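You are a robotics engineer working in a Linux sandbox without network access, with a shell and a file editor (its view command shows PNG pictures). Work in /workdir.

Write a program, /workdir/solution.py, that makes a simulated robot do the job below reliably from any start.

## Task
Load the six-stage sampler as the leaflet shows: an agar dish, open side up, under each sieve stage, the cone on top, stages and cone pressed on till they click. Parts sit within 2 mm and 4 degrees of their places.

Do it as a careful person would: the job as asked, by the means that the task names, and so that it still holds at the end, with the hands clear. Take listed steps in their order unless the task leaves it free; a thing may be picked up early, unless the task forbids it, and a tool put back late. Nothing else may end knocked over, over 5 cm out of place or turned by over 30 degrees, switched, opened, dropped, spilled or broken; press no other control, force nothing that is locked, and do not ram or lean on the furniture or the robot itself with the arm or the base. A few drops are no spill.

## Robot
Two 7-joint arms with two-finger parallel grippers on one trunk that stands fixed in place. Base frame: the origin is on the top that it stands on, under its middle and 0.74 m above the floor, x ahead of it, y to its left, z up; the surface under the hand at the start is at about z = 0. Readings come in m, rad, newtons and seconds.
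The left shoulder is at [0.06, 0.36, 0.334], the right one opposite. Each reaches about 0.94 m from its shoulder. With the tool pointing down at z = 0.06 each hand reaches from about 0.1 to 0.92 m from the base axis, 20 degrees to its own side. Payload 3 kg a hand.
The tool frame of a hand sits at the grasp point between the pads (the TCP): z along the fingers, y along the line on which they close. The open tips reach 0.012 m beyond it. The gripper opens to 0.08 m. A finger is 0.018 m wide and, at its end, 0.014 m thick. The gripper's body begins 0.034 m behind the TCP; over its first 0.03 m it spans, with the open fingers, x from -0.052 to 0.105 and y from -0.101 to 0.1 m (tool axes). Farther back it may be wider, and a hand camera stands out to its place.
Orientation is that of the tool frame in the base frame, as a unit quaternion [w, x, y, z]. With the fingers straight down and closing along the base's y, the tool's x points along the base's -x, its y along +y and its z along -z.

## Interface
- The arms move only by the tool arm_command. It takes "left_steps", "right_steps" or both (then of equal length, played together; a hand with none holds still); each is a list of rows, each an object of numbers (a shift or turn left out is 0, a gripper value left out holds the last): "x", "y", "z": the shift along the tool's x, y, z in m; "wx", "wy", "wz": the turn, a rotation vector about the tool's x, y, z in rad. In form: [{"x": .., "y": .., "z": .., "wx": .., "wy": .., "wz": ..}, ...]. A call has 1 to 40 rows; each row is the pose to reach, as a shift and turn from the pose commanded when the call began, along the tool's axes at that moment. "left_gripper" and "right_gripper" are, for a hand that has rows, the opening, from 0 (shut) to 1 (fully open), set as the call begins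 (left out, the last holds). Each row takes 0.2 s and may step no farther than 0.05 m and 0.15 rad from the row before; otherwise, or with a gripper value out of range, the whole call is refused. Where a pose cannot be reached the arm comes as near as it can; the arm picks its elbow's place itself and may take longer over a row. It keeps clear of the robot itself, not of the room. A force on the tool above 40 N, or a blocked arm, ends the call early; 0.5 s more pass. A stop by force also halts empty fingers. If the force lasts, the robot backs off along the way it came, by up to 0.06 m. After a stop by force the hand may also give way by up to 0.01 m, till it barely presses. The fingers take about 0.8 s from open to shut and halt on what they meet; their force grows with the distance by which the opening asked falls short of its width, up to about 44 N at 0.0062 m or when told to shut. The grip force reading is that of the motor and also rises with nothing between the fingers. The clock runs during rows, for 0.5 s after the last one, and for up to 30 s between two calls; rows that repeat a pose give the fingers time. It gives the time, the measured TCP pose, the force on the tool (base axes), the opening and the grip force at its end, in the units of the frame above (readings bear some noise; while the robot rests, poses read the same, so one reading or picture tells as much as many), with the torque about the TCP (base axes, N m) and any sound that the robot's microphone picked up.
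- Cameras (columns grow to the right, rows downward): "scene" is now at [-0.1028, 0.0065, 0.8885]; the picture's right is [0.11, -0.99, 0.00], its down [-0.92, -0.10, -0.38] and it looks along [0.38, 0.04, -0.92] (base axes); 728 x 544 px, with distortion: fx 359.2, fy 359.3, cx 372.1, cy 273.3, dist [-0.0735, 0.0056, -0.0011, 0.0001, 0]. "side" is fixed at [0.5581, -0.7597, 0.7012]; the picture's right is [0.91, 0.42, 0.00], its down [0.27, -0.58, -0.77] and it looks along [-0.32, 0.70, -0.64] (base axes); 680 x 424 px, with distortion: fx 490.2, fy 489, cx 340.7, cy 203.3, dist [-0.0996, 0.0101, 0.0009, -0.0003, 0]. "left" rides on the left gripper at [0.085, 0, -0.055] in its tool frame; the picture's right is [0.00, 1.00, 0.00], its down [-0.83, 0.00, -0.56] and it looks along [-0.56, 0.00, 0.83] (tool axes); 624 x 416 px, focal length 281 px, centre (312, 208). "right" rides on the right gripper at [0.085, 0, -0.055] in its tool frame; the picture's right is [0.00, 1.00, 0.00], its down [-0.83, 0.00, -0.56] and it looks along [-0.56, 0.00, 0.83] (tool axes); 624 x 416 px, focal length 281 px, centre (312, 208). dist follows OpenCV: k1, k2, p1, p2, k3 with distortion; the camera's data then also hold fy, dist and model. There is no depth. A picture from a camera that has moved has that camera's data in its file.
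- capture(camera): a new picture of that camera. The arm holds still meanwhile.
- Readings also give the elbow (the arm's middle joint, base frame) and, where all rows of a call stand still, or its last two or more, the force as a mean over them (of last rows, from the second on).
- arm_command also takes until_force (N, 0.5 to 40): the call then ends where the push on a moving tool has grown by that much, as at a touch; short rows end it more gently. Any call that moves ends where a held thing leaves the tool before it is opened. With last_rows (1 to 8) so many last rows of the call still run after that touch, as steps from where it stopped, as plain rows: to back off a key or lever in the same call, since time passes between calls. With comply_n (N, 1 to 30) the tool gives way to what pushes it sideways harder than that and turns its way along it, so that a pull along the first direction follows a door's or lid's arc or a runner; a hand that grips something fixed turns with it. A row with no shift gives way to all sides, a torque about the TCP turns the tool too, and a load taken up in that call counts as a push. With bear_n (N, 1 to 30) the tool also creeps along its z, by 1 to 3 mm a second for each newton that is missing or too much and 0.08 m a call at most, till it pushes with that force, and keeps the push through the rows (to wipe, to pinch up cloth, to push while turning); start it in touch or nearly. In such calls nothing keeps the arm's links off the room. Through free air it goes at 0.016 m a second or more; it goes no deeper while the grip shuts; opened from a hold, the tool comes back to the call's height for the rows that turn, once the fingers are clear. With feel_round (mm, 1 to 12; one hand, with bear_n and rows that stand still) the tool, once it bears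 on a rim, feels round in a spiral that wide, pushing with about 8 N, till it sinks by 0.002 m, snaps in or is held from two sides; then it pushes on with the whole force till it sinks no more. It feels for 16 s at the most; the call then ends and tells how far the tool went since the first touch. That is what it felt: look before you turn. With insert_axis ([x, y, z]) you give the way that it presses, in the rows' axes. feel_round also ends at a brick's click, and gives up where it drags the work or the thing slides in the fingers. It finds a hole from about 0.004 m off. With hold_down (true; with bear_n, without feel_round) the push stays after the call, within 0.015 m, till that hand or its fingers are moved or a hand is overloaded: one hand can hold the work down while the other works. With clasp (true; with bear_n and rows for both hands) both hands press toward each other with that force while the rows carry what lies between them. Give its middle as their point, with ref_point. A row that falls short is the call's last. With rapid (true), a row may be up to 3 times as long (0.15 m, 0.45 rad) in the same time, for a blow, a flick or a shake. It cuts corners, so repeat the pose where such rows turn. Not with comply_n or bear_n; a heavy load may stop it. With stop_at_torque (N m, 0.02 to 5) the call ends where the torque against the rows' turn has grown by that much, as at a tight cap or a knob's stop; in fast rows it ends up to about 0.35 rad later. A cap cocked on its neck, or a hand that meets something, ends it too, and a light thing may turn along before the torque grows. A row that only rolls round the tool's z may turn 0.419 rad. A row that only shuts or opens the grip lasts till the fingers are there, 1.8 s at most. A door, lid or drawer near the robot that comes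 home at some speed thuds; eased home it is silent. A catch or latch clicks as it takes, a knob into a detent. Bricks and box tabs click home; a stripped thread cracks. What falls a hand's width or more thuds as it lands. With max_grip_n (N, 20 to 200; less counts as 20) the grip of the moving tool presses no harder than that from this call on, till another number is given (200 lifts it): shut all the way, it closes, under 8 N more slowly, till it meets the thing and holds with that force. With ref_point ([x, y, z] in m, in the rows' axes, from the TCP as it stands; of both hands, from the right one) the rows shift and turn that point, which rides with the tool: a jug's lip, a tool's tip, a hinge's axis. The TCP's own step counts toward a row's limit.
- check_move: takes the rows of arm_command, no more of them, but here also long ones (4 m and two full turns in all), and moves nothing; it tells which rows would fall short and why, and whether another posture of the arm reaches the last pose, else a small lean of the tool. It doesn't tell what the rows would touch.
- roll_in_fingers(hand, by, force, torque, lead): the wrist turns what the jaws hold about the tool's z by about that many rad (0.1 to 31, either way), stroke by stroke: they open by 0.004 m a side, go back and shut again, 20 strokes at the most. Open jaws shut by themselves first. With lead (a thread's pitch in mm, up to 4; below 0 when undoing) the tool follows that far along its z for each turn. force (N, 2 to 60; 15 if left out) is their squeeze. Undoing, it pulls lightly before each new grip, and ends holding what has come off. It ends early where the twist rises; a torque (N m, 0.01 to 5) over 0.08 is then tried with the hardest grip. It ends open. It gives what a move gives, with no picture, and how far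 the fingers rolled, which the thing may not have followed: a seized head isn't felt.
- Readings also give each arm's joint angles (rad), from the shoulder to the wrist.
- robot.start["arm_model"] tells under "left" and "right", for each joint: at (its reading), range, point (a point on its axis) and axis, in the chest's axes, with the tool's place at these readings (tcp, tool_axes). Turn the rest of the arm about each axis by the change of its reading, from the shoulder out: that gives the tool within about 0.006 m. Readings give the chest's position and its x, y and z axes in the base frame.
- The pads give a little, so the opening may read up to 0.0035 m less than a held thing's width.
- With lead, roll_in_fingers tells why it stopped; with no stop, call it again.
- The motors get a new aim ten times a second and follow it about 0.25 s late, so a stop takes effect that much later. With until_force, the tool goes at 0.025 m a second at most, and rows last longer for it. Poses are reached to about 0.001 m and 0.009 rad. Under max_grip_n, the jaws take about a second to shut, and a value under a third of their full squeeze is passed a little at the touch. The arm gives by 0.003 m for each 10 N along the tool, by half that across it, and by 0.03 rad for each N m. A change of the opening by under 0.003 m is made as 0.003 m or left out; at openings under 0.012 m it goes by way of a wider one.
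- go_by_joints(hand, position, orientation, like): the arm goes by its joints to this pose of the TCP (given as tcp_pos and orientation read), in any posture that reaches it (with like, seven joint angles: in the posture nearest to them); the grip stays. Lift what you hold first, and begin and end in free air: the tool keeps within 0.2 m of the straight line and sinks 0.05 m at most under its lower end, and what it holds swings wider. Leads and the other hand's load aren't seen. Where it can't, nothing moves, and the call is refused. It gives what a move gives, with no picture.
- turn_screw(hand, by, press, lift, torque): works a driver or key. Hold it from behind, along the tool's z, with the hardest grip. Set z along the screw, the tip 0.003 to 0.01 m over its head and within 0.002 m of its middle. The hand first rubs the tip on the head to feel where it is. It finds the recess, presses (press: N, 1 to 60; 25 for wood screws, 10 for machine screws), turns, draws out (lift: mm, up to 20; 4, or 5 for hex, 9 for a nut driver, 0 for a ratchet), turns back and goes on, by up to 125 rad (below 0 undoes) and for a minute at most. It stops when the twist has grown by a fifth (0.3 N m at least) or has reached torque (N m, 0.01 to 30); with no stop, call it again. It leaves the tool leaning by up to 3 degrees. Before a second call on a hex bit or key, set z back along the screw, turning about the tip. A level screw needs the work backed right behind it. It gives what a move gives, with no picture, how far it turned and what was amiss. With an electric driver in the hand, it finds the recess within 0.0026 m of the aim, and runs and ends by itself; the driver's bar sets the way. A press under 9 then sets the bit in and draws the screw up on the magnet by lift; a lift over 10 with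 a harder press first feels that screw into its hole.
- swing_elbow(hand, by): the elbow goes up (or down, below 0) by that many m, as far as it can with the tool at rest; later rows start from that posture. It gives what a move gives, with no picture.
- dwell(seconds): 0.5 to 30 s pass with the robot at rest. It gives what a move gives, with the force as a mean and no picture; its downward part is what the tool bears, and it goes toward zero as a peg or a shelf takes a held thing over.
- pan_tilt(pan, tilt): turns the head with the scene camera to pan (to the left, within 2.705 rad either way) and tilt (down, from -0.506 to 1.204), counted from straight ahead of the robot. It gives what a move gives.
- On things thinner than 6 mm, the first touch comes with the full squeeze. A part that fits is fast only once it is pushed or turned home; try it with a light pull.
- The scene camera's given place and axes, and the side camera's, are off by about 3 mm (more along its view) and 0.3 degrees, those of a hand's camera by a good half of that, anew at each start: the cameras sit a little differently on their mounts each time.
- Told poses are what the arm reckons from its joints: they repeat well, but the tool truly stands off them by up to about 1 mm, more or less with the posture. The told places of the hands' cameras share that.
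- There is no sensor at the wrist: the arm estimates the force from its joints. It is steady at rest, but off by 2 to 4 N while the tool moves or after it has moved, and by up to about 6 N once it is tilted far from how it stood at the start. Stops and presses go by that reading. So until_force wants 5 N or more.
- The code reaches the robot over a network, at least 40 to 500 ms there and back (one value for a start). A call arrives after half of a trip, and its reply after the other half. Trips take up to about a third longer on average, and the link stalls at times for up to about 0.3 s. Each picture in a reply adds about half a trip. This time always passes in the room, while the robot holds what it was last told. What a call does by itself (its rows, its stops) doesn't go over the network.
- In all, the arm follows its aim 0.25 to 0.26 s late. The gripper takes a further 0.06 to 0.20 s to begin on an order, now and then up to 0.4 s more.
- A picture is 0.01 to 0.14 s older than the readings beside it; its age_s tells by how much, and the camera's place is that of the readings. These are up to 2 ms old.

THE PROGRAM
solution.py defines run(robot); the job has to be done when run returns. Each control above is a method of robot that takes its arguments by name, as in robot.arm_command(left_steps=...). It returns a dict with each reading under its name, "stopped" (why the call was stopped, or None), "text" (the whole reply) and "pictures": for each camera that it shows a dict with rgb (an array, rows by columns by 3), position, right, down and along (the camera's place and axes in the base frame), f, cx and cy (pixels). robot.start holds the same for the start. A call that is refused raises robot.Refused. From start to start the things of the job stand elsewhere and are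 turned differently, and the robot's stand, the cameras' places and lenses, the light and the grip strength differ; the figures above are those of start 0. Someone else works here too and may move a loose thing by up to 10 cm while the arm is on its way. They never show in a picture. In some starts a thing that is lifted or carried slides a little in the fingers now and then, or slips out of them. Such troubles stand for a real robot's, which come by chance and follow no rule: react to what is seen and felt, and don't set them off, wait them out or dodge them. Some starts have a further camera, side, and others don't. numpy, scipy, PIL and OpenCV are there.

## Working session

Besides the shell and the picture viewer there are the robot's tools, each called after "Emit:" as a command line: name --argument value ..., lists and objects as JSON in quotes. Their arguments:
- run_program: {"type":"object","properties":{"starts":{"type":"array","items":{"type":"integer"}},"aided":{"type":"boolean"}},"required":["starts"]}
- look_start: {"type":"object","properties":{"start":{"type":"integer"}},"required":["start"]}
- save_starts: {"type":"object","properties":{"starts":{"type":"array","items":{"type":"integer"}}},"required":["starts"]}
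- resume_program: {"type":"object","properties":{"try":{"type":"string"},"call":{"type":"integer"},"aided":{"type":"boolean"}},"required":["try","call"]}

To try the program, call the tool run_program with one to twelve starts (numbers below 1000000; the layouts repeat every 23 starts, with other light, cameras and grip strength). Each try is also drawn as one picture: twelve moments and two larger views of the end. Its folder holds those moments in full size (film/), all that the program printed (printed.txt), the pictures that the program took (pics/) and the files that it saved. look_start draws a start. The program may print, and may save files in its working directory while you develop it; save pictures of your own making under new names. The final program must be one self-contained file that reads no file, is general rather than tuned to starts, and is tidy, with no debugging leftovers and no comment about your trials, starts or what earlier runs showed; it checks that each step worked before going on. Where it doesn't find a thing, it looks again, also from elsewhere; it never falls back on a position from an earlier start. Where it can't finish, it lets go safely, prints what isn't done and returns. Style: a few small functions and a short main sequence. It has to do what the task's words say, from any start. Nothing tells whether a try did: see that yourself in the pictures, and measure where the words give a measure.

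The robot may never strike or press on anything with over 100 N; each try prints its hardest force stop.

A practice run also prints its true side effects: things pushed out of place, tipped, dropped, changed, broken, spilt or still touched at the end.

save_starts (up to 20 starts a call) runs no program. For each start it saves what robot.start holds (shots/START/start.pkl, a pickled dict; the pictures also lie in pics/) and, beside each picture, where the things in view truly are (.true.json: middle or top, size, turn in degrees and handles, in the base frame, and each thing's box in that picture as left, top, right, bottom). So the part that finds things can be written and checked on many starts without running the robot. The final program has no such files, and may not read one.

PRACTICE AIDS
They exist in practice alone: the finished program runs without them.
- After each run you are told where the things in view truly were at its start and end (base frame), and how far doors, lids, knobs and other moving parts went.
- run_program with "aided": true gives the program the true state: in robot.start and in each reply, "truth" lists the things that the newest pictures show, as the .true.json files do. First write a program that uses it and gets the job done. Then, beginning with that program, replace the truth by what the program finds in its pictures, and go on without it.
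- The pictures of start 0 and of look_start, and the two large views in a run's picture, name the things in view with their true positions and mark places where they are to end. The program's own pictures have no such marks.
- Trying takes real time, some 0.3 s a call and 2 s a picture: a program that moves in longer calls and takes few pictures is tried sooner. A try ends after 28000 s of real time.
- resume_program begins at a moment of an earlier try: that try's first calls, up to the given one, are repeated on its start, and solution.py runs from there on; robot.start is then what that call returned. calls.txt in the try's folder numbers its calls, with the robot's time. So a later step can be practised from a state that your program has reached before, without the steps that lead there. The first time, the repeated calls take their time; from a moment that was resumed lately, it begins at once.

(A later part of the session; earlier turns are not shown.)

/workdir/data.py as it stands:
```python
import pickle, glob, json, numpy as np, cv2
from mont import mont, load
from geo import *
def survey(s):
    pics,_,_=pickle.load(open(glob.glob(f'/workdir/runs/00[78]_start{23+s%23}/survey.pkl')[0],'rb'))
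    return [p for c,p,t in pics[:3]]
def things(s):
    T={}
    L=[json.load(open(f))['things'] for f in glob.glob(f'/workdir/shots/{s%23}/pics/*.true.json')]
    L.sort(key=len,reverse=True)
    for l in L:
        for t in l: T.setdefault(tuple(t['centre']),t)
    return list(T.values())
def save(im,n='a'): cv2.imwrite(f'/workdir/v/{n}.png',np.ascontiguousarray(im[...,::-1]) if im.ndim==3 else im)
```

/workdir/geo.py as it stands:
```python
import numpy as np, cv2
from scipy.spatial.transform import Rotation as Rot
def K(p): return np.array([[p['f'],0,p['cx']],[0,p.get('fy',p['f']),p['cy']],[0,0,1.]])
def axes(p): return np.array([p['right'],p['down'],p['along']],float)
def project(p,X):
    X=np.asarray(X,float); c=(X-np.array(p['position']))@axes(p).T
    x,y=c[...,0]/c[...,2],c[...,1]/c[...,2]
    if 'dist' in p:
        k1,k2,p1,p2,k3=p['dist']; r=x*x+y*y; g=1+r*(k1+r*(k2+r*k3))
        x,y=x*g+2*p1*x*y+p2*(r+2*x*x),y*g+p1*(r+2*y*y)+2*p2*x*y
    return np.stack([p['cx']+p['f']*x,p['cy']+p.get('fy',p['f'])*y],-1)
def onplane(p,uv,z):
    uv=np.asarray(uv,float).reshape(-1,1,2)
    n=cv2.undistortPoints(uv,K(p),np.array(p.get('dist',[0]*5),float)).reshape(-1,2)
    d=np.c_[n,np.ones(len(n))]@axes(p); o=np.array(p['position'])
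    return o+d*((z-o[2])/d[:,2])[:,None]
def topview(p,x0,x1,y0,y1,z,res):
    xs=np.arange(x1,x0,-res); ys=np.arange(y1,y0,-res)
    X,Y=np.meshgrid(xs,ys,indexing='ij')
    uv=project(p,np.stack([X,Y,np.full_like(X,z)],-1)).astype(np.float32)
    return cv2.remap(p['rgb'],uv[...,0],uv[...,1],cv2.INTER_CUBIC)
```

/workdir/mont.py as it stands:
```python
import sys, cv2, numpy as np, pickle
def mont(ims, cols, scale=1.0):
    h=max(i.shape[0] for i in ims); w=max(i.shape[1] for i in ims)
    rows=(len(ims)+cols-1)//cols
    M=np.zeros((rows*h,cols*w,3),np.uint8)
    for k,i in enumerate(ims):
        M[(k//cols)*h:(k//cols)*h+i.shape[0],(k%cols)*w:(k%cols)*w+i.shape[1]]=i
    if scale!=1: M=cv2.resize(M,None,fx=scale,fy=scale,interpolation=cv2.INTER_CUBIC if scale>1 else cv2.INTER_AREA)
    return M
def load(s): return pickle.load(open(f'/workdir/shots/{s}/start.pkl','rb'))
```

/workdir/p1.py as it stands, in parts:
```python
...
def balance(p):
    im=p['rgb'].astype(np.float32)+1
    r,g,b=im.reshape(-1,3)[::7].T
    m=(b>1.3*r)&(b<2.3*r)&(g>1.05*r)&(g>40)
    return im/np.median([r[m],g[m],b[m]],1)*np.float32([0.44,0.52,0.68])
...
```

View /workdir/v/a.png

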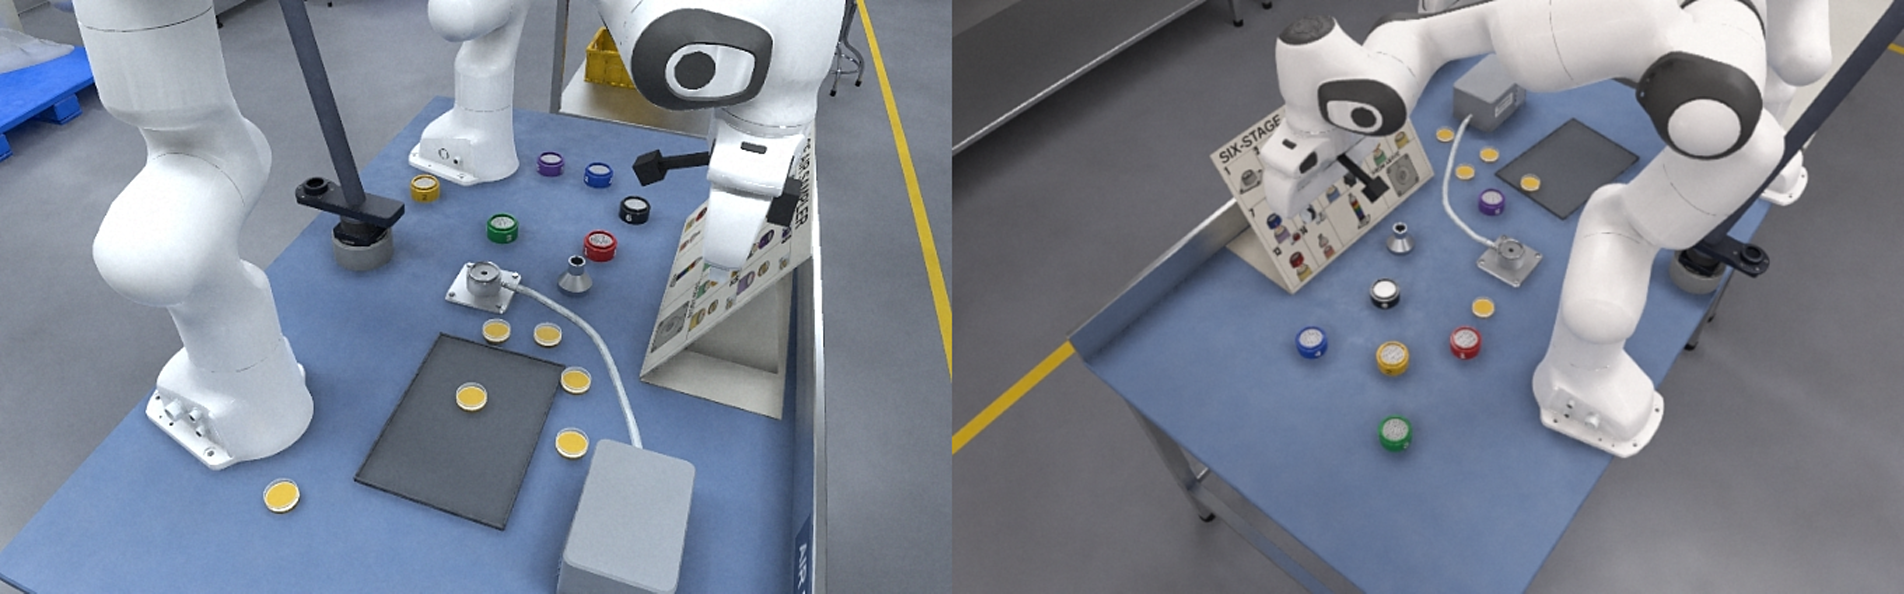

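```bash
cd /workdir && tail -n +18 runs/006_start7/solution.py | tail -32; cut -c1-200 runs/006_start7/printed.txt | head -50
```

```text
        except robot.Refused as e: print('refused',e); return None
        print('  go',h,np.round(q,2),'->',np.round(np.array(rep[h+'_joint angles'])-q,2),rep['time_s'],rep['stopped'],{k:v for k,v in rep.items() if k not in robot.start and 'allow' not in k and k!='truth'})
        return rep
    home=np.array([0,-0.5,0,2.3,0,1.34,0]); away=np.array([-1.2,-0.3,0,2.0,0,1.4,0])
    goq('right',away); goq('left',home)
    S=shoulder('left')*[1,1,0]
    for h,azs in (('left',(-100,-60,-30,15)),('right',(-60,-30))):
      for az in np.radians(azs):
        e=np.array([np.cos(az),np.sin(az),0])
        for lean in (-0.5,-0.25,0,0.9):
            R=down(az+(0 if lean>0 else np.pi),lean)
            Q=postures(h,S+0.145*e+0.024*UP,R,360)
            if len(Q)==0: print(h,np.degrees(az),lean,'no IK'); continue
            d=selfgap(h,Q,away); m=np.array([v for k,v in d.items() if k!='ha-fix']).min(0)
            marg=np.minimum(Q-LIMITS[:,0],LIMITS[:,1]-Q).min(1)
            q=Q[(np.minimum(m,0.05)*10+np.minimum(marg,0.2)-0.01*np.abs(Q-home).sum(1)).argmax()]
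            p0=S+0.175*e+0.07*UP
            Q=postures(h,p0,R,720)
            if len(Q)==0: print(h,np.degrees(az),lean,'no IK pre'); continue
            q0=Q[np.abs(Q-q).sum(1).argmin()]
            print(h,round(np.degrees(az)),lean,q.round(2))
            if goq(h,q0) is None: continue
            ds=np.arange(0.165,0.10,-0.003)
            rows=[dict(zip('xyz',map(float,R.T@(S+d*e+0.024*UP-p0)))) for d in ds]
            t=robot.check_move(**{h+'_steps':rows})['text']
            import re
            k=re.search(r'row (\d+)',t); dd=ds[int(k.group(1))-1] if k else 0.1
            Q=postures(h,S+dd*e+0.024*UP,R,720); g={}
            if len(Q): g={k:round(float(v[0]),3) for k,v in selfgap(h,Q[np.abs(Q-q).sum(1).argmin()][None],away).items() if v[0]<0.045}
            print('  first short d',round(dd,3),g,t[t.find('('):][:90])
            goq(h,home)
      goq('left',away); goq('right',home)
  go right [-1.2 -0.3  0.   2.   0.   1.4  0. ] -> [-0.    0.   -0.    0.    0.    0.   -0.01] 3.5 None {}
  go left [ 0.   -0.5   0.    2.3   0.    1.34  0.  ] -> [-0.  0.  0. -0.  0.  0.  0.] 5.2 None {}
left -100 -0.5 [ 2.02  0.62 -0.34  2.58 -2.78 -0.5  -0.42]
refused it found no way there; nothing moved
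left -100 -0.25 [-1.02 -0.44  2.53  2.84 -2.32 -0.27 -1.05]
  go left [-0.54 -0.45  2.11  2.77 -2.4  -0.51 -0.9 ] -> [ 0.04 -0.03 -0.05  0.01  0.05 -0.02 -0.06] 10.9 None {}
  first short d 0.135 {'ha-fix': 0.02} (row 11: the arm would meet the robot's body; short by 0.006 m and 0.0 rad; no clear postu
  go left [ 0.   -0.5   0.    2.3   0.    1.34  0.  ] -> [-0.01 -0.    0.01  0.    0.   -0.    0.  ] 17.1 None {}
left -100 0 [ 1.42  0.26  0.08  2.94 -2.76  0.06 -0.63]
  go left [ 2.14  0.11 -0.53  2.88 -2.84 -0.18 -0.43] -> [-0.04 -0.01  0.05  0.   -0.04  0.    0.05] 22.3 None {}
  first short d 0.15 {'ha-fix': 0.02} (row 6: the arm would meet the robot's body; short by 0.004 m and 0.0 rad; no clear postur
  go left [ 0.   -0.5   0.    2.3   0.    1.34  0.  ] -> [ 0.  0.  0.  0. -0. -0.  0.] 27.6 None {}
left -100 0.9 [ 1.26  0.36  0.39  2.84 -0.23  0.9   0.17]
refused it found no way there; nothing moved
left -60 -0.5 [ 0.77  0.62  0.34  2.58  2.78 -0.5   0.42]
refused it found no way there; nothing moved
left -60 -0.25 [ 0.84  0.43  0.36  2.77  2.66 -0.24  0.63]
  go left [ 0.64  0.31  0.49  2.71  2.84 -0.43  0.38] -> [-0.03  0.    0.04  0.01 -0.03  0.    0.03] 33.2 None {}
  first short d 0.141 {'ha-fix': 0.026} (row 9: the arm would meet the robot's body; short by 0.003 m and 0.0 rad; no clear postur
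  go left [ 0.   -0.5   0.    2.3   0.    1.34  0.  ] -> [-0.01 -0.    0.    0.    0.   -0.   -0.01] 38.3 None {}
left -60 0 [ 0.72  0.26  0.08  2.94 -2.76  0.06 -0.63]
  go left [ 1.44  0.11 -0.53  2.88 -2.84 -0.18 -0.43] -> [-0.06 -0.    0.07 -0.   -0.04 -0.    0.05] 43.0 None {}
  first short d 0.153 {'ha-fix': 0.023} (row 5: the arm would meet the robot's body; short by 0.004 m and 0.0 rad; no clear postur
  go left [ 0.   -0.5   0.    2.3   0.    1.34  0.  ] -> [ 0.   -0.    0.    0.   -0.   -0.01  0.  ] 48.1 None {}
left -60 0.9 [ 0.56  0.36  0.39  2.84 -0.23  0.9   0.17]
  go left [ 0.58  0.19  0.43  2.8  -0.09  1.08  0.08] -> [-0.01  0.    0.01 -0.   -0.    0.    0.  ] 50.2 None {}
  first short d 0.12 {'ha-fix': 0.031} (row 16: the arm would meet the robot's body; short by 0.006 m and 0.0 rad; no clear postu
  go left [ 0.   -0.5   0.    2.3   0.    1.34  0.  ] -> [ 0. -0. -0.  0.  0. -0. -0.] 52.7 None {}
left -30 -0.5 [ 0.25  0.62  0.34  2.58  2.78 -0.5   0.42]
refused it found no way there; nothing moved
left -30 -0.25 [ 0.32  0.43  0.36  2.77  2.66 -0.24  0.63]
  go left [ 0.12  0.31  0.49  2.71  2.84 -0.43  0.38] -> [-0.01  0.    0.02  0.   -0.02 -0.    0.02] 57.8 None {}
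  first short d 0.138 {'ha-fix': 0.023} (row 10: the arm would meet the robot's body; short by 0.006 m and 0.0 rad; no clear postu
  go left [ 0.   -0.5   0.    2.3   0.    1.34  0.  ] -> [-0.01  0.    0.01 -0.    0.    0.   -0.01] 62.9 None {}
left -30 0 [ 0.2   0.26  0.08  2.94 -2.76  0.06 -0.63]
  go left [ 0.92  0.11 -0.53  2.88 -2.84 -0.18 -0.43] -> [ 0.02  0.   -0.02 -0.   -0.   -0.01  0.  ] 67.7 None {}
  first short d 0.153 {'ha-fix': 0.023} (row 5: the arm would meet the robot's body; short by 0.003 m and 0.0 rad; no clear postur
  go left [ 0.   -0.5   0.    2.3   0.    1.34  0.  ] -> [ 0.01 -0.   -0.    0.   -0.   -0.    0.  ] 72.7 None {}
left -30 0.9 [ 0.04  0.36  0.39  2.84 -0.23  0.9   0.17]
  go left [ 0.06  0.19  0.43  2.8  -0.09  1.08  0.08] -> [ 0.02  0.   -0.02 -0.   -0.    0.    0.  ] 74.8 None {}
  first short d 0.12 {'ha-fix': 0.033} (row 16: the arm would meet the robot's body; short by 0.005 m and 0.0 rad; no clear postu
  go left [ 0.   -0.5   0.    2.3   0.    1.34  0.  ] -> [-0.   -0.    0.    0.01  0.   -0.01  0.  ] 78.0 None {}
left 15 -0.5 [ 0.02  0.62 -0.34  2.58 -2.78 -0.5  -0.42]
refused it found no way there; nothing moved
left 15 -0.25 [-0.05  0.43 -0.36  2.77 -2.66 -0.24 -0.63]
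  go left [ 0.14  0.31 -0.49  2.71 -2.84 -0.43 -0.38] -> [ 0.05  0.01 -0.06  0.    0.04 -0.   -0.05] 83.2 None {}
  first short d 0.135 {'ha-fix': 0.02} (row 11: the arm would meet the robot's body; short by 0.004 m and 0.0 rad; no clear postu
  go left [ 0.   -0.5   0.    2.3   0.    1.34  0.  ] -> [ 0.  0. -0. -0. -0.  0. -0.] 89.1 None {}
left 15 0 [-0.59  0.26  0.08  2.94 -2.76  0.06 -0.63]
  go left [ 0.14  0.11 -0.53  2.88 -2.84 -0.18 -0.43] -> [-0.02 -0.    0.02  0.   -0.    0.   -0.  ] 94.0 None {}
```

```bash
cd /workdir && cp solution.py survey_prog.py && cat > solution.py <<'E'
import numpy as np, pickle
from scipy.spatial.transform import Rotation as Rot
S=np.array([0.06,0.36,0])
def down(yaw, pitch=0.0): return Rot.from_euler('z', yaw) * Rot.from_euler('y', np.pi + pitch)
def pose(c):
    az,d,z,yaw,lean=c
    return S+[d*np.cos(az),d*np.sin(az),z], down(az+yaw,lean)
def path(*W):
    out=[]
    for a,b in zip(W,W[1:]):
        a,b=np.array(a),np.array(b); d=b-a
        n=int(np.ceil(max(np.linalg.norm([d[0]*max(a[1],b[1]),d[1],d[2]])/0.04,np.hypot(d[0]+d[3],d[4])/0.13,1)))
        out+=[a+d*k/n for k in range(1,n+1)]
    return out
def rows(c0,P):
    p0,R0=pose(c0)
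    return [dict(zip(('x','y','z','wx','wy','wz'),map(float,np.r_[R0.inv().apply(pose(c)[0]-p0),(R0.inv()*pose(c)[1]).as_rotvec()]))) for c in P]
def run(robot):
    park=[0.3,0.345,0.44,-0.3,0.6]
    def home():
        p,R=pose(park); q=R.as_quat()
        return robot.go_by_joints(hand='left',position=list(p),orientation=[q[3],*q[:3]],like=[-0.3,-0.5,0,2.0,0,1.9,0])
    robot.arm_command(left_steps=[{'z':-0.04*k} for k in (1,2,3)],right_steps=[{'z':-0.04*k} for k in (1,2,3)])
    q=down(0,0.6).as_quat()
    r=robot.go_by_joints(hand='right',position=[0.40,-0.28,0.44],orientation=[q[3],*q[:3]],like=[0.2,-0.5,0,2.0,0,1.9,0]); print(r['right_joint angles'])
    r=home(); print(r['left_joint angles'])
    rng=np.random.default_rng(int(robot.start['left_tcp_pos'][0]*1e4)); log=[]
    for k in range(30):
        lean=rng.choice([0,0,0.3,0.6,0.9]); d=rng.uniform(0.17,0.42-0.15*lean); az=rng.uniform(-1.0,0.6); yaw=rng.uniform(-2.4,2.4)*(1-lean*0.7)
        t=[az,d,0.10,yaw,lean]; up=[az,max(d,0.3),0.27,yaw,lean]
        P=path(park,up,t)
        txt=robot.check_move(left_steps=rows(park,P))['text']
        e=dict(t=t,P=P,txt=txt,q0=r['left_joint angles'])
        if 'every row' in txt:
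            t0=r['time_s']; r=robot.arm_command(left_steps=rows(park,P)); e.update(q=r['left_joint angles'],dt=r['time_s']-t0,stop=r['stopped'],err=np.array(r['left_tcp_pos'])-pose(t)[0],text=r['text'])
            r=robot.arm_command(left_steps=rows(t,path(t,up,park))); e.update(q1=r['left_joint angles'])
            r=home()
        log.append(e)
    pickle.dump(log,open('moves.pkl','wb'))
E
```

```text
(no output)
```

Emit:
run_program --starts '[12]' --aided true

```text
start 12: the program ran to its end; ended at 216 s after 105 calls; force stops 0; side effects: none; picture: runs/009_start12/film.png
truly, at the start (base frame, m): small agar dish middle [0.495, -0.326, 0.007], turned -169.0 degrees; small agar dish middle [0.422, -0.043, 0.007], turned 136.0 degrees; small agar dish middle [0.246, -0.159, 0.007], turned -91.0 degrees; small agar dish middle [0.235, -0.097, 0.007], turned -84.0 degrees; small agar dish middle [0.517, -0.2, 0.007], turned -35.0 degrees; small agar dish middle [0.301, -0.464, 0.007], turned 171.0 degrees; sieve stage middle [0.269, 0.459, 0.015], turned -51.0 degrees; sieve stage middle [0.355, 0.161, 0.015], turned -31.0 degrees; sieve stage middle [0.404, 0.406, 0.015], turned 153.0 degrees; sieve stage middle [0.487, 0.292, 0.015], turned -8.0 degrees; sieve stage middle [0.183, 0.266, 0.015], turned -177.0 degrees; sieve stage middle [0.421, 0.045, 0.015], turned 115.0 degrees; inlet cone middle [0.44, 0.127, 0.026], turned -88.0 degrees; leaflet middle [0.672, 0.133, 0.133], turned -89.0 degrees; dish tray middle [0.367, -0.248, 0.005], turned -91.0 degrees
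truly, at the end (base frame, m): small agar dish middle [0.495, -0.326, 0.007], turned -169.0 degrees; small agar dish middle [0.422, -0.043, 0.007], turned 136.0 degrees; small agar dish middle [0.246, -0.159, 0.007], turned -91.0 degrees; small agar dish middle [0.235, -0.097, 0.007], turned -84.0 degrees; small agar dish middle [0.517, -0.2, 0.007], turned -35.0 degrees; small agar dish middle [0.301, -0.464, 0.007], turned 171.0 degrees; sieve stage middle [0.269, 0.459, 0.015], turned -51.0 degrees; sieve stage middle [0.355, 0.161, 0.015], turned -31.0 degrees; sieve stage middle [0.404, 0.406, 0.015], turned 153.0 degrees; sieve stage middle [0.487, 0.292, 0.015], turned -8.0 degrees; sieve stage middle [0.183, 0.266, 0.015], turned -177.0 degrees; sieve stage middle [0.421, 0.045, 0.015], turned 115.0 degrees; inlet cone middle [0.44, 0.127, 0.026], turned -88.0 degrees; dish tray middle [0.367, -0.248, 0.005], turned -91.0 degrees
[0.361, -0.271, -0.171, 2.051, 0.075, 1.939, 0.216]
[-0.119, -0.284, -0.084, 2.068, -0.141, 1.944, -0.208]
```

```bash
cd /workdir && cat > t.py <<'E'
from data import *
np.set_printoptions(precision=2,suppress=True,linewidth=200)
L=pickle.load(open(glob.glob('runs/009*/moves.pkl')[0],'rb'))
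for e in L:
    if 'q' in e: print(np.array(e['t']),np.array(e['q']),len(e['P']),round(e['dt'],1),e['stop'],(e['err']*1000).round(1),np.array(e['q1'])[2])
    else: print(np.array(e['t']),len(e['P']),e['txt'][:110],'...',e['txt'][-110:])
E
python t.py
```

```text
[0.09 0.36 0.1  0.84 0.3 ] [-0.15  0.06  0.01  2.69  0.37  0.64  0.46] 13 3.5 None [-0.   0.4 -0.6] -0.098
[-0.8   0.19  0.1   0.82  0.6 ] [ 0.25 -0.2   0.36  3.02  0.52  0.9   0.15] 16 4.1 None [-0.6  0.6  0.1] -0.115
[-0.71  0.24  0.1   1.29  0.3 ] [-0.45 -0.71  1.34  3.03  1.32  1.03  0.23] 15 4.1 None [ 0.9 -1.1 -0.8] 0.489
[-0.23  0.32  0.1   0.52  0.6 ] [0.02 0.13 0.1  2.6  0.26 0.99 0.2 ] 12 3.4 None [-0.3 -0.3 -0.3] -0.099
[-0.97  0.32  0.1   0.94  0.6 ] [0.31 0.09 0.48 2.68 0.48 0.89 0.37] 17 4.4 None [-0.7 -0.2  0.3] -0.108
[0.3  0.2  0.1  0.68 0.9 ] [-0.29  0.07 -0.27  2.79  0.37  1.17  0.1 ] 13 3.6 None [ 0.1 -0.4 -0.2] -0.112
[ 0.47  0.31  0.1  -1.33  0.6 ] [-0.06  0.   -0.21  2.8  -0.79  0.8  -0.44] 12 3.5 None [ 0.2 -0.4 -0.5] -0.093
[ 0.43  0.2   0.1  -0.48  0.9 ] [-0.12  0.08 -0.12  2.77 -0.23  1.18 -0.09] 10 2.8 None [0.  0.3 0.1] -0.093
[-0.57  0.41  0.1   0.84  0.  ] [ 0.1   0.12  0.44  2.68 -0.15  0.35  0.94] 16 4.3 None [-0.2 -0.8 -0.5] -0.089
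[ 0.02  0.27  0.1  -0.79  0.9 ] [ 0.11  0.19  0.12  2.61 -0.46  1.22 -0.17] 12 3.4 None [ 0.1 -0.1 -0.1] -0.087
[0.29 0.35 0.1  1.05 0.  ] [-0.41 -0.03  0.13  2.89 -0.    0.28  1.05] 17 4.3 None [ 0.1  0.1 -0.6] -0.093
[-0.88  0.23  0.1  -1.03  0.3 ] [ 0.   -1.    1.6   3.03  1.17  0.96 -1.57] 20 5.9 None [0.2 0.3 0. ] 1.033
[ 0.08  0.25  0.1  -1.01  0.6 ] [ 0.07 -0.08  0.06  2.9  -0.56  0.85 -0.31] 13 3.4 None [-0.3 -0.3 -0.6] -0.075
[-0.36  0.39  0.1   1.76  0.  ] [-0.28  0.07  0.62  2.77 -0.14  0.32  1.86] 17 4.3 None [-0.1 -0.2 -0.7] -0.075
[-0.72  0.19  0.1   0.45  0.9 ] [0.21 0.07 0.32 2.79 0.2  1.17 0.1 ] 16 4.1 None [0.1 0.1 0. ] -0.082
[-0.26  0.27  0.1  -0.58  0.9 ] [ 0.21  0.22  0.24  2.56 -0.36  1.26 -0.1 ] 12 3.3 None [ 0.1 -0.1 -0.1] -0.082
[0.08 0.19 0.1  0.29 0.9 ] [-0.13  0.08 -0.07  2.77  0.15  1.19  0.05] 11 3.1 None [-0.5 -0.   0.6] -0.089
[ 0.14  0.17  0.1  -0.58  0.3 ] 11 left hand would fall short: row 10, 11 (row 10: the arm would meet the robot's body; short by 0.032 m and 0.0  ... m would meet the robot's body; short by 0.032 m and 0.0 rad; another posture of the arm reaches the last pose)
[-0.88  0.27  0.1  -0.08  0.6 ] [ 0.4   0.05  0.49  2.71 -0.07  0.98 -0.  ] 17 4.6 None [-0.8  0.1  0. ] -0.096
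[-0.49  0.4   0.1  -1.19  0.  ] [ 0.45  0.07  0.04  2.74 -0.01  0.33 -1.19] 19 4.6 None [ 0.1  0.4 -0.1] -0.086
[-0.87  0.22  0.1   0.47  0.  ] 16 left hand would fall short: row 15, 16 (row 15: joint 2, 4 at its end (1 is at the shoulder); short by 0.038 m ... ts end (1 is at the shoulder); short by 0.038 m and 0.0 rad; another posture of the arm reaches the last pose)
[-0.1   0.26  0.1  -0.43  0.  ] 12 left hand would fall short: row 12 (row 12: the arm would meet the robot's body; short by 0.02 m and 0.0 rad;  ... rm would meet the robot's body; short by 0.02 m and 0.0 rad; another posture of the arm reaches the last pose)
[ 0.49  0.22  0.1  -0.16  0.9 ] [-0.23  0.15 -0.19  2.66 -0.06  1.23 -0.06] 10 3.2 None [ 0.1  0.3 -0.4] -0.087
[-0.96  0.24  0.1  -2.33  0.  ] 31 left hand would fall short: row 25, 26, 27, 28, 29, 30, 31 (row 25: joint 2, 7 at its end (1 is at the shoulde ... s end (1 is at the shoulder); short by 0.005 m and 0.89 rad; another posture of the arm reaches the last pose)
[0.56 0.33 0.1  1.79 0.  ] [-0.75 -0.07  0.2   2.94  0.06  0.27  1.75] 24 5.9 None [-0.1 -0.4 -0.2] -0.093
[ 0.06  0.17  0.1  -1.46  0.  ] 18 left hand would fall short: row 15, 16, 17, 18 (row 15: the arm would meet the robot's body; short by 0.028 m  ... reaches the last pose from here; it does with the tool turned by [-0.052, 0.262, 0.0] rad about the base axes)
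[-0.88  0.18  0.1   0.86  0.  ] 18 left hand would fall short: row 15, 16, 17, 18 (row 15: joint 2, 4 at its end (1 is at the shoulder); short by ... re reaches the last pose from here; it does with the tool turned by [0.0, 0.262, 0.0] rad about the base axes)
[-0.01  0.27  0.1  -0.36  0.3 ] [ 0.03 -0.13  0.01  2.92 -0.16  0.63 -0.18] 11 3.5 None [-0.1 -0.3  0.1] -0.093
[ 0.15  0.33  0.1  -0.81  0.  ] [ 0.12 -0.08 -0.29  2.95 -0.07  0.27 -0.76] 12 3.3 None [-0.1  0.3  0.3] -0.089
[-0.27  0.28  0.1   1.1   0.6 ] [-0.04 -0.03  0.1   2.83  0.64  0.85  0.35] 12 3.3 None [-0.3  0.   0.2] -0.105
```

```bash
cd /workdir && cat > see.py <<'E'
from collections import namedtuple

import cv2
import numpy as np
from scipy.optimize import minimize

UP = np.array([0.0, 0.0, 1.0])
STAGES = ("black", "purple", "blue", "green", "yellow", "red")
CELL = 0.002
GRID = np.mgrid[-0.1:0.86:CELL, -0.66:0.8:CELL, 0:1][..., 0].transpose(1, 2, 0)
HOSE = np.array([[0.03, 0, 0.02], [0.06, 0, 0.02], [0.1, -0.009, 0.015], [0.14, -0.022, 0.01], [0.175, -0.04, 0.007],
                 [0.2, -0.063, 0.007], [0.24, -0.132, 0.007], [0.275, -0.211, 0.013], [0.288, -0.255, 0.023], [0.293, -0.29, 0.03]])


def colour_masks(rgb):
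    """Sort the pixels by colour, with the blue bench top as the white balance."""
    r, g, b = rgb.reshape(-1, 3).T
    bench = (b > 1.3 * r) & (b < 2.3 * r) & (g > 1.05 * r) & (g > 40)
    gain = np.array([0.44, 0.52, 0.68]) / np.median(rgb.reshape(-1, 3)[bench], 0) if bench.any() else 1 / 255
    h, s, v = cv2.split(cv2.cvtColor(cv2.GaussianBlur(np.float32(rgb * gain), (0, 0), 0.6), cv2.COLOR_RGB2HSV))

    def hue(middle, width, saturation):
        return (abs((h - middle + 180) % 360 - 180) < width) & (s > saturation)

    masks = dict(bench=hue(220, 18, 0.22) & (s < 0.55) & (v > 0.25), grey=s < 0.25, pale=(s < 0.3) & (v > 0.45), dark=v < 0.36,
                 black=(v < 0.36) & (s * v < 0.12), purple=hue(268, 25, 0.3), blue=hue(222, 18, 0.5),
                 green=hue(140, 35, 0.3), yellow=hue(48, 22, 0.3), red=hue(356, 18, 0.35))
    masks["agar"] = masks["yellow"] | (v > 0.85)
    masks["ground"] = masks["bench"] | masks["grey"] & (v > 0.25) & (v < 0.7)
    masks["light"] = ~masks["dark"]
    return {name: np.float32(mask) for name, mask in masks.items()}


class View:
    """A picture with its camera."""

    def __init__(self, picture, shift=0.0):
        self.picture = picture
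        self.eye = np.array(picture["position"]) + shift
        self.axes = np.array([picture["right"], picture["down"], picture["along"]])
        self.rgb = np.float32(picture["rgb"]) + 1
        self.masks = colour_masks(self.rgb)
        self.planes = {}

    def project(self, points):
        p, local = self.picture, (points - self.eye) @ self.axes.T
        x, y = np.moveaxis(local[..., :2] / np.maximum(local[..., 2:], 0.01), -1, 0)
        if "dist" in p:
            k1, k2, p1, p2, k3 = p["dist"]
            r = np.minimum(x * x + y * y, 3)
            gain = 1 + r * (k1 + r * (k2 + r * k3)) + 2 * p1 * y + 2 * p2 * x
            x, y = x * gain + p2 * r, y * gain + p1 * r
        return np.float32(np.stack([p["cx"] + p["f"] * x, p["cy"] + p.get("fy", p["f"]) * y], -1))

    def plan(self, mask, height):
        """A mask as it lies on the level plane at that height."""
        if height not in self.planes:
            self.planes[height] = self.project(GRID + height * UP)
        return cv2.remap(self.masks[mask], self.planes[height], None, cv2.INTER_LINEAR)

    def share(self, mask, height, inner, outer):
        """For each place on the bench, how much of a ring round it has that colour."""
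        radius = np.hypot(*np.mgrid[-25:26, -25:26]) * CELL
        ring = np.float32((radius >= inner) & (radius <= outer))
        return cv2.filter2D(self.plan(mask, height), -1, ring / ring.sum())


RINGS = {"dish": [("agar", 0.008, 0, 0.016), ("ground", 0.008, 0.024, 0.028)],
         "cone": [("dark", 0.05, 0, 0.006), ("light", 0.05, 0.012, 0.018), ("grey", 0.016, 0.012, 0.024), ("bench", 0.016, 0.036, 0.044)],
         **{colour: [("pale", 0.026, 0, 0.015), (colour, 0.026, 0.022, 0.027)] for colour in STAGES}}
E
cat > t.py <<'E'
from data import survey, things, load
from see import *
import time
np.set_printoptions(precision=2,suppress=True,linewidth=200)
def truth(s):
    th=things(s); out=[('dish',t['centre']) for t in th if 'agar' in t['name']]+[('cone',t['centre']) for t in th if 'cone' in t['name']]
    return out,[t['centre'] for t in th if 'stage' in t['name']]
R={k:([],[],[]) for k in RINGS}
for s in range(23):
    t0=time.time(); V=[View(p) for p in survey(s)]; T,st=truth(s)
    for k,rings in RINGS.items():
        sc=np.array([np.prod([v.share(*r) for r in rings],0) for v in V])
        C=[c for n,c in T if n==k]
        if k in STAGES:
            C=[max(st,key=lambda c:sc[:,np.linalg.norm(GRID[...,:2]-c[:2],axis=-1)<0.012].max())]
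        far=np.ones(GRID.shape[:2],bool)
        for c in C:
            d=np.linalg.norm(GRID[...,:2]-c[:2],axis=-1); far&=d>0.03
            m=sc[:,d<0.015]; R[k][0].append((round(float(m.max()),2),s)); R[k][2].append(d[d<0.015][(m*np.array([1,1,.8])[:,None]).max(0).argmax()])
        f=sc*far; i=np.unravel_index(f.argmax(),f.shape); R[k][1].append((round(float(f.max()),2),s,int(i[0]),GRID[i[1:]][:2].round(2).tolist()))
print(time.time()-t0)
for k,(a,b,e) in R.items(): print(k,sorted(a)[:5],'FP',sorted(b)[-3:],'err',np.percentile(e,[50,90,100])*1000)
E
python t.py
```

```text
1.0690727233886719
dish [(0.84, 5), (0.88, 19), (0.93, 9), (0.94, 5), (0.95, 5)] FP [(0.89, 16, 2, [0.67, -0.5]), (0.91, 20, 2, [0.69, -0.49]), (1.0, 1, 1, [0.0, -0.59])] err [3.   5.83 9.49]
cone [(0.62, 8), (0.64, 13), (0.67, 10), (0.67, 15), (0.71, 17)] FP [(0.47, 22, 1, [0.28, 0.12]), (0.52, 10, 2, [-0.08, -0.0]), (0.55, 17, 2, [0.01, -0.02])] err [ 3.16  5.6  10.44]
black [(0.79, 5), (0.8, 13), (0.81, 11), (0.83, 21), (0.84, 19)] FP [(0.5, 10, 2, [0.84, -0.66]), (0.51, 20, 2, [0.84, -0.66]), (0.52, 8, 2, [0.45, 0.8])] err [2.83 4.43 6.32]
purple [(0.72, 8), (0.91, 19), (0.93, 5), (0.93, 14), (0.93, 17)] FP [(0.24, 18, 2, [0.86, 0.14]), (0.25, 21, 2, [0.86, 0.27]), (0.27, 20, 2, [0.86, 0.22])] err [2.83 6.65 8.06]
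blue [(0.08, 1), (0.9, 21), (0.91, 19), (0.92, 4), (0.92, 15)] FP [(0.42, 19, 2, [0.73, -0.6]), (0.46, 5, 2, [0.81, -0.38]), (0.95, 1, 0, [0.21, 0.45])] err [ 2.24  5.31 15.  ]
green [(0.92, 5), (0.93, 2), (0.93, 10), (0.93, 15), (0.93, 17)] FP [(0.2, 12, 1, [0.68, 0.27]), (0.2, 18, 0, [0.64, 0.21]), (0.24, 0, 1, [0.62, 0.25])] err [3.   5.   7.28]
yellow [(0.95, 8), (0.96, 5), (0.96, 15), (0.96, 17), (0.97, 3)] FP [(0.38, 22, 0, [0.52, -0.06]), (0.4, 15, 0, [0.58, 0.04]), (0.47, 7, 2, [0.86, 0.71])] err [1.41 4.89 5.83]
red [(0.9, 4), (0.9, 10), (0.91, 5), (0.92, 7), (0.92, 16)] FP [(0.24, 7, 2, [0.7, 0.4]), (0.24, 14, 2, [0.6, 0.54]), (0.25, 18, 2, [0.6, 0.41])] err [4.12 6.73 7.28]
```

```bash
cd /workdir && cat >> see.py <<'E'


def find_parts(views, wanted, tower):
    """The loose parts that stand upright in the views, as (name, [x, y])."""
    seen = []
    for name in set(wanted):
        for view in views:
            score = cv2.GaussianBlur(np.prod([view.share(*ring) for ring in RINGS[name]], 0), (0, 0), 1.0)
            for i, j in np.argwhere((score == cv2.dilate(score, np.ones((15, 15)))) & (score > 0.3)):
                seen.append((score[i, j] - 0.2 * np.linalg.norm(GRID[i, j] - view.eye), name, GRID[i, j, :2], score[i, j], views.index(view)))
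    parts = []
    for sc, name, at, raw, v in sorted(seen, key=lambda s: -s[0]):
        if all(np.linalg.norm(at - other[1]) > 0.036 for other in parts) and np.linalg.norm(at) > 0.07:
            parts.append((name, at, raw, v))
    return parts
E
python - <<'E'
s=open('/workdir/see.py').read()
s=s.replace('''masks["agar"] = masks["yellow"] | (v > 0.85)''','''masks["agar"] = np.maximum(hue(50, 25, 0.12), 0.8 * (v > 0.85))''')
s=s.replace('''masks["ground"] = masks["bench"] | masks["grey"] & (v > 0.25) & (v < 0.7)''','''masks["ground"] = np.maximum(masks["bench"], 0.8 * (masks["grey"] & (v > 0.25) & (v < 0.65)))''')
open('/workdir/see.py','w').write(s)
E
cat > t.py <<'E'
from data import survey, things, load, topview, mont, save
from see import *
def truth(s):
    return [({'dish':'dish','cone':'cone','tage':'stage'}[t['name'][-4:]],np.array(t['centre'][:2])) for t in things(s) if t['name'][-4:] in ('dish','cone','tage')]
R={k:([],[],[]) for k in RINGS}; ims=[]
for s in range(23):
    V=[View(p) for p in survey(s)]; T=truth(s)
    for n,at,sc,v in find_parts(V,list(RINGS),None):
        e=min(np.linalg.norm(at-c) for k,c in T if k==('stage' if n in STAGES else n))
        R[n][0 if e<0.02 else 1].append((round(float(sc),2),s,v))
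        if e<0.02: R[n][2].append(e)
        if (e>0.02 and sc>(0.55 if n=='dish' else 0.38)) or (e<0.02 and sc<(0.55 if n=='cone' else 0.7)):
            im=topview(V[v].picture,at[0]-.06,at[0]+.06,at[1]-.06,at[1]+.06,RINGS[n][0][1],0.001)[:120,:120].copy(); cv2.putText(im,f'{n[:3]} {sc:.2f} {s}',(2,12),0,0.42,(255,0,0) if e>0.02 else (0,255,0),1); ims.append(im)
for k,(a,b,e) in R.items(): print(k,len(a),sorted(a)[:4],'FP',sorted(b)[-3:],'err',(np.percentile(e,[50,90,100])*1000).round(1))
print(len(ims)); save(mont(ims[:96],16))
E
python t.py
```

```text
dish 138 [(0.71, 5, 0), (0.71, 21, 0), (0.75, 9, 1), (0.77, 7, 1)] FP [(0.8, 1, 1), (0.82, 16, 2), (0.83, 20, 2)] err [ 2.9  5.8 11.7]
cone 23 [(0.57, 8, 2), (0.57, 13, 2), (0.6, 15, 0), (0.63, 10, 1)] FP [(0.39, 6, 1), (0.39, 22, 2), (0.46, 10, 2)] err [ 4.1  7.9 10. ]
black 23 [(0.63, 11, 0), (0.65, 5, 0), (0.67, 13, 0), (0.67, 19, 0)] FP [(0.48, 10, 2), (0.49, 8, 2), (0.49, 20, 2)] err [3.2 4.5 6.3]
purple 23 [(0.64, 8, 1), (0.77, 14, 0), (0.78, 9, 0), (0.78, 19, 1)] FP [] err [2.8 6.6 8.1]
blue 22 [(0.73, 21, 0), (0.74, 11, 0), (0.75, 15, 0), (0.75, 19, 0)] FP [(0.4, 19, 2), (0.43, 5, 2), (0.81, 1, 0)] err [2.5 4.9 7.1]
green 23 [(0.76, 17, 0), (0.77, 14, 0), (0.78, 2, 0), (0.78, 21, 0)] FP [] err [3.  5.  7.3]
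yellow 23 [(0.83, 15, 0), (0.84, 5, 0), (0.84, 8, 0), (0.84, 17, 0)] FP [(0.37, 8, 2), (0.38, 15, 0), (0.46, 7, 2)] err [2.2 4.4 5.4]
red 23 [(0.74, 10, 0), (0.75, 4, 1), (0.75, 5, 0), (0.77, 17, 0)] FP [] err [2.2 5.3 7.3]
65
```

View /workdir/v/a.png

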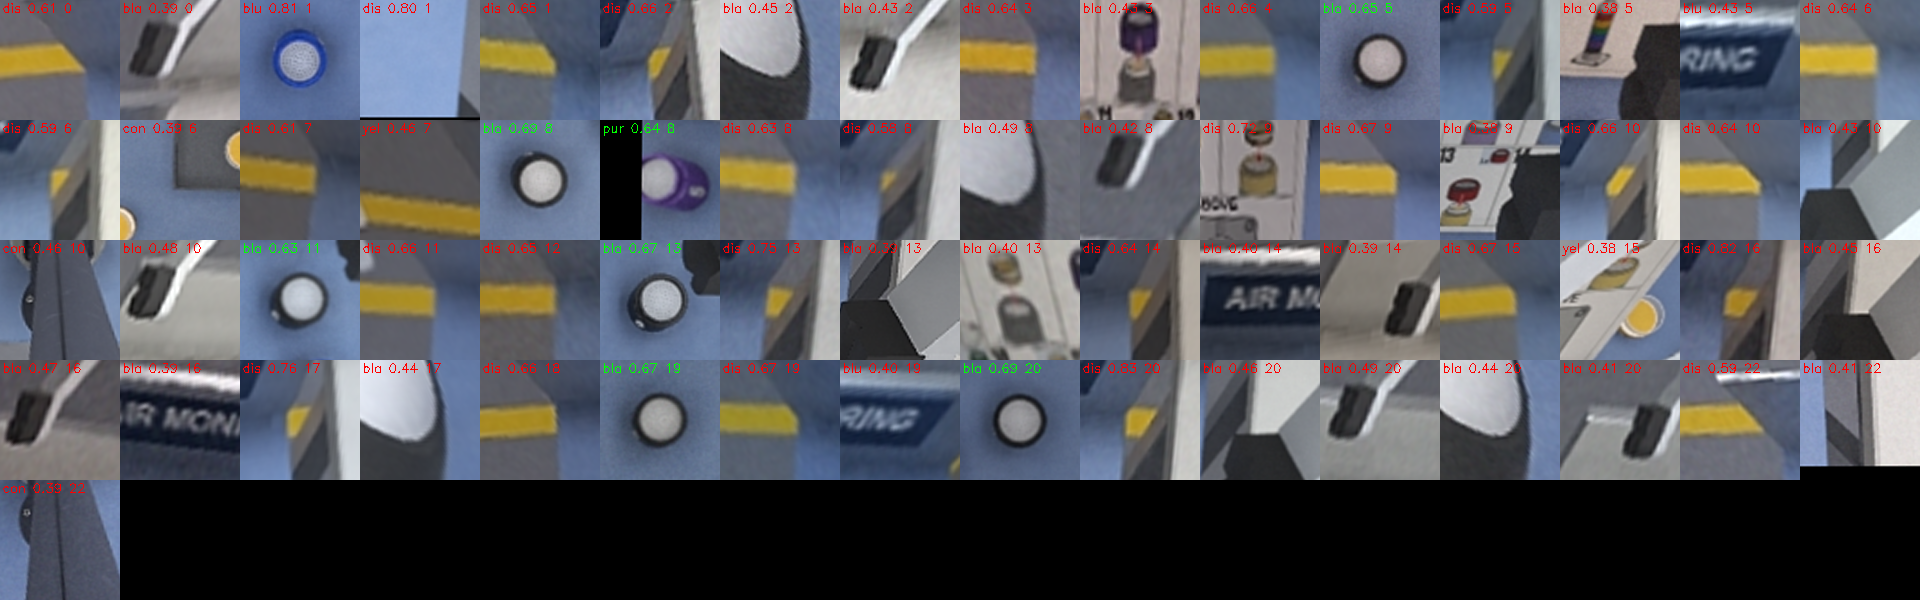

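```bash
cd /workdir && python -c "import scipy,cv2,numpy,sys;print(scipy.__version__,cv2.__version__,numpy.__version__,sys.version)" && cat > edge.py <<'E'
from see import *
NEAR, FAR, ALL = 1, -1, 0
EDGES = {"dish": [(0.0195, 0.0, NEAR), (0.0178, 0.007, FAR), (0.018, 0.014, NEAR), (0.02, 0.014, FAR)],
         "stage": [(0.0275, 0.0, NEAR), (0.021, 0.024, FAR), (0.021, 0.03, NEAR), (0.0243, 0.03, FAR)],
         "cone": [(0.0085, 0.052, ALL), (0.0115, 0.052, ALL), (0.0275, 0.01, NEAR), (0.0275, 0.0, NEAR)],
         "base": [(0.0048, 0.0, ALL)]}
def outline(view, edges, origin):
    a = np.linspace(0, 2 * np.pi, 72, endpoint=False)
    out = np.stack([np.cos(a), np.sin(a), 0 * a], -1)
    P, T = [], []
    for radius, height, side in edges:
        keep = side * ((view.eye - origin) @ out.T - radius) >= 0
        P.append(radius * out[keep] + height * UP); T.append(np.cross(UP, out[keep]))
    P, T = np.vstack(P), np.vstack(T)
    n = (view.project(origin + P + 0.001 * T) - view.project(origin + P - 0.001 * T))[:, ::-1] * np.float32([1, -1])
    return P, n / np.linalg.norm(n, axis=1, keepdims=True)
def fit(view, edges, origin, moves):
    """moves: rows of [shift, turn] at their largest."""
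    P, n = outline(view, edges, origin)
    image = np.sqrt(cv2.GaussianBlur(view.rgb, (0, 0), 0.8))
    moves = np.array(moves, float)
    def score(tries):
        m = tries @ moves
        uv = view.project(origin + m[:, None, :3] + P @ Rotation.from_rotvec(m[:, 3:]).as_matrix().transpose(0, 2, 1))
        step = cv2.remap(image, uv + n, None, cv2.INTER_LINEAR, borderMode=cv2.BORDER_REPLICATE) - cv2.remap(image, uv - n, None, cv2.INTER_LINEAR, borderMode=cv2.BORDER_REPLICATE)
        return np.sqrt(np.linalg.norm(step, axis=-1)).mean(1)
    rng = np.random.default_rng(0)
    tries = rng.uniform(-1, 1, (3000, len(moves))) * rng.uniform(0, 1, (3000, 1)) ** 0.5
    for spread in 0.1 * 0.75 ** np.arange(12):
        best = tries[np.argsort(-score(tries))[:20]]
        a, b, c = best[rng.integers(20, size=(3, 200))]
        tries = np.vstack([best, a + 0.5 * (b - c) * (rng.random((200, 1)) < 0.5) + spread * 0.5 * rng.normal(size=a.shape)])
    return best[0] @ moves, score(best[:1])[0]
from scipy.spatial.transform import Rotation
def flat(r): return [[r,0,0,0,0,0],[0,r,0,0,0,0]]
def draw(view,edges,origin,rot=np.zeros(3),size=400,half=0.04):
    c=view.project(origin+np.mean([e[1] for e in edges])*UP); h=view.picture['f']*half/((origin+0.015*UP-view.eye)@view.axes[2]); k=size/(2*h)
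    M=np.array([[k,0,size/2-k*c[0]],[0,k,size/2-k*c[1]]]); im=cv2.warpAffine(view.picture['rgb'],M,(size,size),flags=cv2.INTER_CUBIC)
    P,n=outline(view,edges,origin)
    for u in view.project(origin+Rotation.from_rotvec(rot).apply(P)): cv2.circle(im,tuple(np.round((M[:,:2]@u+M[:,2])*8).astype(int).tolist()),8,(255,0,0),-1,cv2.LINE_AA,3)
    return im
CAM=np.array([[0,1,0],[-0.83,0,-0.56],[-0.56,0,0.83]]); CAM/=np.linalg.norm(CAM,axis=1,keepdims=True)
def toolR(p): return np.array([p['right'],p['down'],p['along']]).T@CAM
E
cat > t.py <<'E'
from data import mont, save, pickle
from edge import *
import time
np.set_printoptions(precision=2,suppress=True,linewidth=200)
D1=[d[0] for d in pickle.load(open('runs/003_start3/explore1.pkl','rb'))]; D2=[d[0] for d in pickle.load(open('runs/004_start3/explore2.pkl','rb'))]
H=np.array([0.303,0.004,0.034]); A=[];b=[]
for k,p in enumerate(D1+D2[2:4]):
    v=View(p); uv=v.project(H)
    if not(20<uv[0]<600 and 20<uv[1]<400) or np.linalg.norm(v.eye-H)>0.26: continue
    m,sc=fit(v,EDGES['base'],H,flat(0.008)); X=H+m[:3]; d=X-v.eye; d/=np.linalg.norm(d); print(k,(v.eye-H),X*1000,round(sc,2))
    if sc<1.2: continue
    N=np.eye(3)-np.outer(d,d); A.append(N@np.c_[toolR(p),-np.eye(3)[:,:2]]); b.append(N@(H-v.eye))
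A,b=np.vstack(A),np.hstack(b); x=np.linalg.lstsq(A,b,rcond=None)[0]; print(x*1000,np.abs(A@x-b).max()*1000)
t=x[:3]; H[:2]+=x[3:]; ims=[]
for k,kind,o in ((0,'dish',(0.328,-0.077,0)),(6,'dish',H),(20,'dish',H+.024*UP),(7,'stage',(0.399,0.361,0)),(21,'stage',(0.216,0.141,0)),(13,'stage',H),(27,'stage',H+.024*UP),(28,'cone',(0.512,0.045,0)),(33,'cone',H+0.048*UP),(14,'dish',(0.482,-0.136,0))):
    p=D2[k]; v=View(p,toolR(p)@t); o=np.array(o,float); t0=time.time(); m,sc=fit(v,EDGES[kind],o,flat(0.006)); print(k,kind,m[:2]*1000,round(sc,2),round(time.time()-t0,2))
    ims.append(draw(v,EDGES[kind],o+m[:3],half=0.03 if kind=='dish' else 0.04))
save(mont(ims,5)); pickle.dump((t,H),open('cal3.pkl','wb'))
E
python t.py
```

```text
1.16.1 4.12.0 2.3.5 3.13.15 (main, Aug  5 2026, 12:25:43) [GCC 15.3.0]
0 [-0.09  0.01  0.18] [302.46   3.9   34.  ] 2.35
1 [-0.08  0.01  0.11] [302.24   4.21  34.  ] 2.36
2 [-0.06 -0.08  0.18] [302.68   3.36  34.  ] 2.27
3 [-0.06 -0.08  0.11] [302.41   3.57  34.  ] 2.47
12 [ 0.   -0.    0.16] [302.82   4.16  34.  ] 2.4
13 [-0.14 -0.    0.05] [302.44   4.98  34.  ] 1.96
16 [-0.06 -0.08  0.15] [302.46   3.28  34.  ] 2.32
17 [-0.09  0.    0.15] [302.35   3.93  34.  ] 2.37
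[ 1.31 46.55 -1.01 -1.17 46.7 ] 0.8620221744833882
0 dish [ 2.94 -3.96] 0.54 0.06
6 dish [-0.09 -0.33] 1.79 0.05
20 dish [0.98 0.12] 1.77 0.05
7 stage [-0.83  6.15] 0.56 0.05
21 stage [-1.3   5.79] 0.53 0.05
13 stage [-0.45 -0.1 ] 2.06 0.04
27 stage [0.37 0.03] 1.41 0.04
28 cone [ 3.8  -1.61] 0.43 0.08
33 cone [ 0.98 -1.71] 1.33 0.07
14 dish [-3.1  -0.22] 0.6 0.05
```

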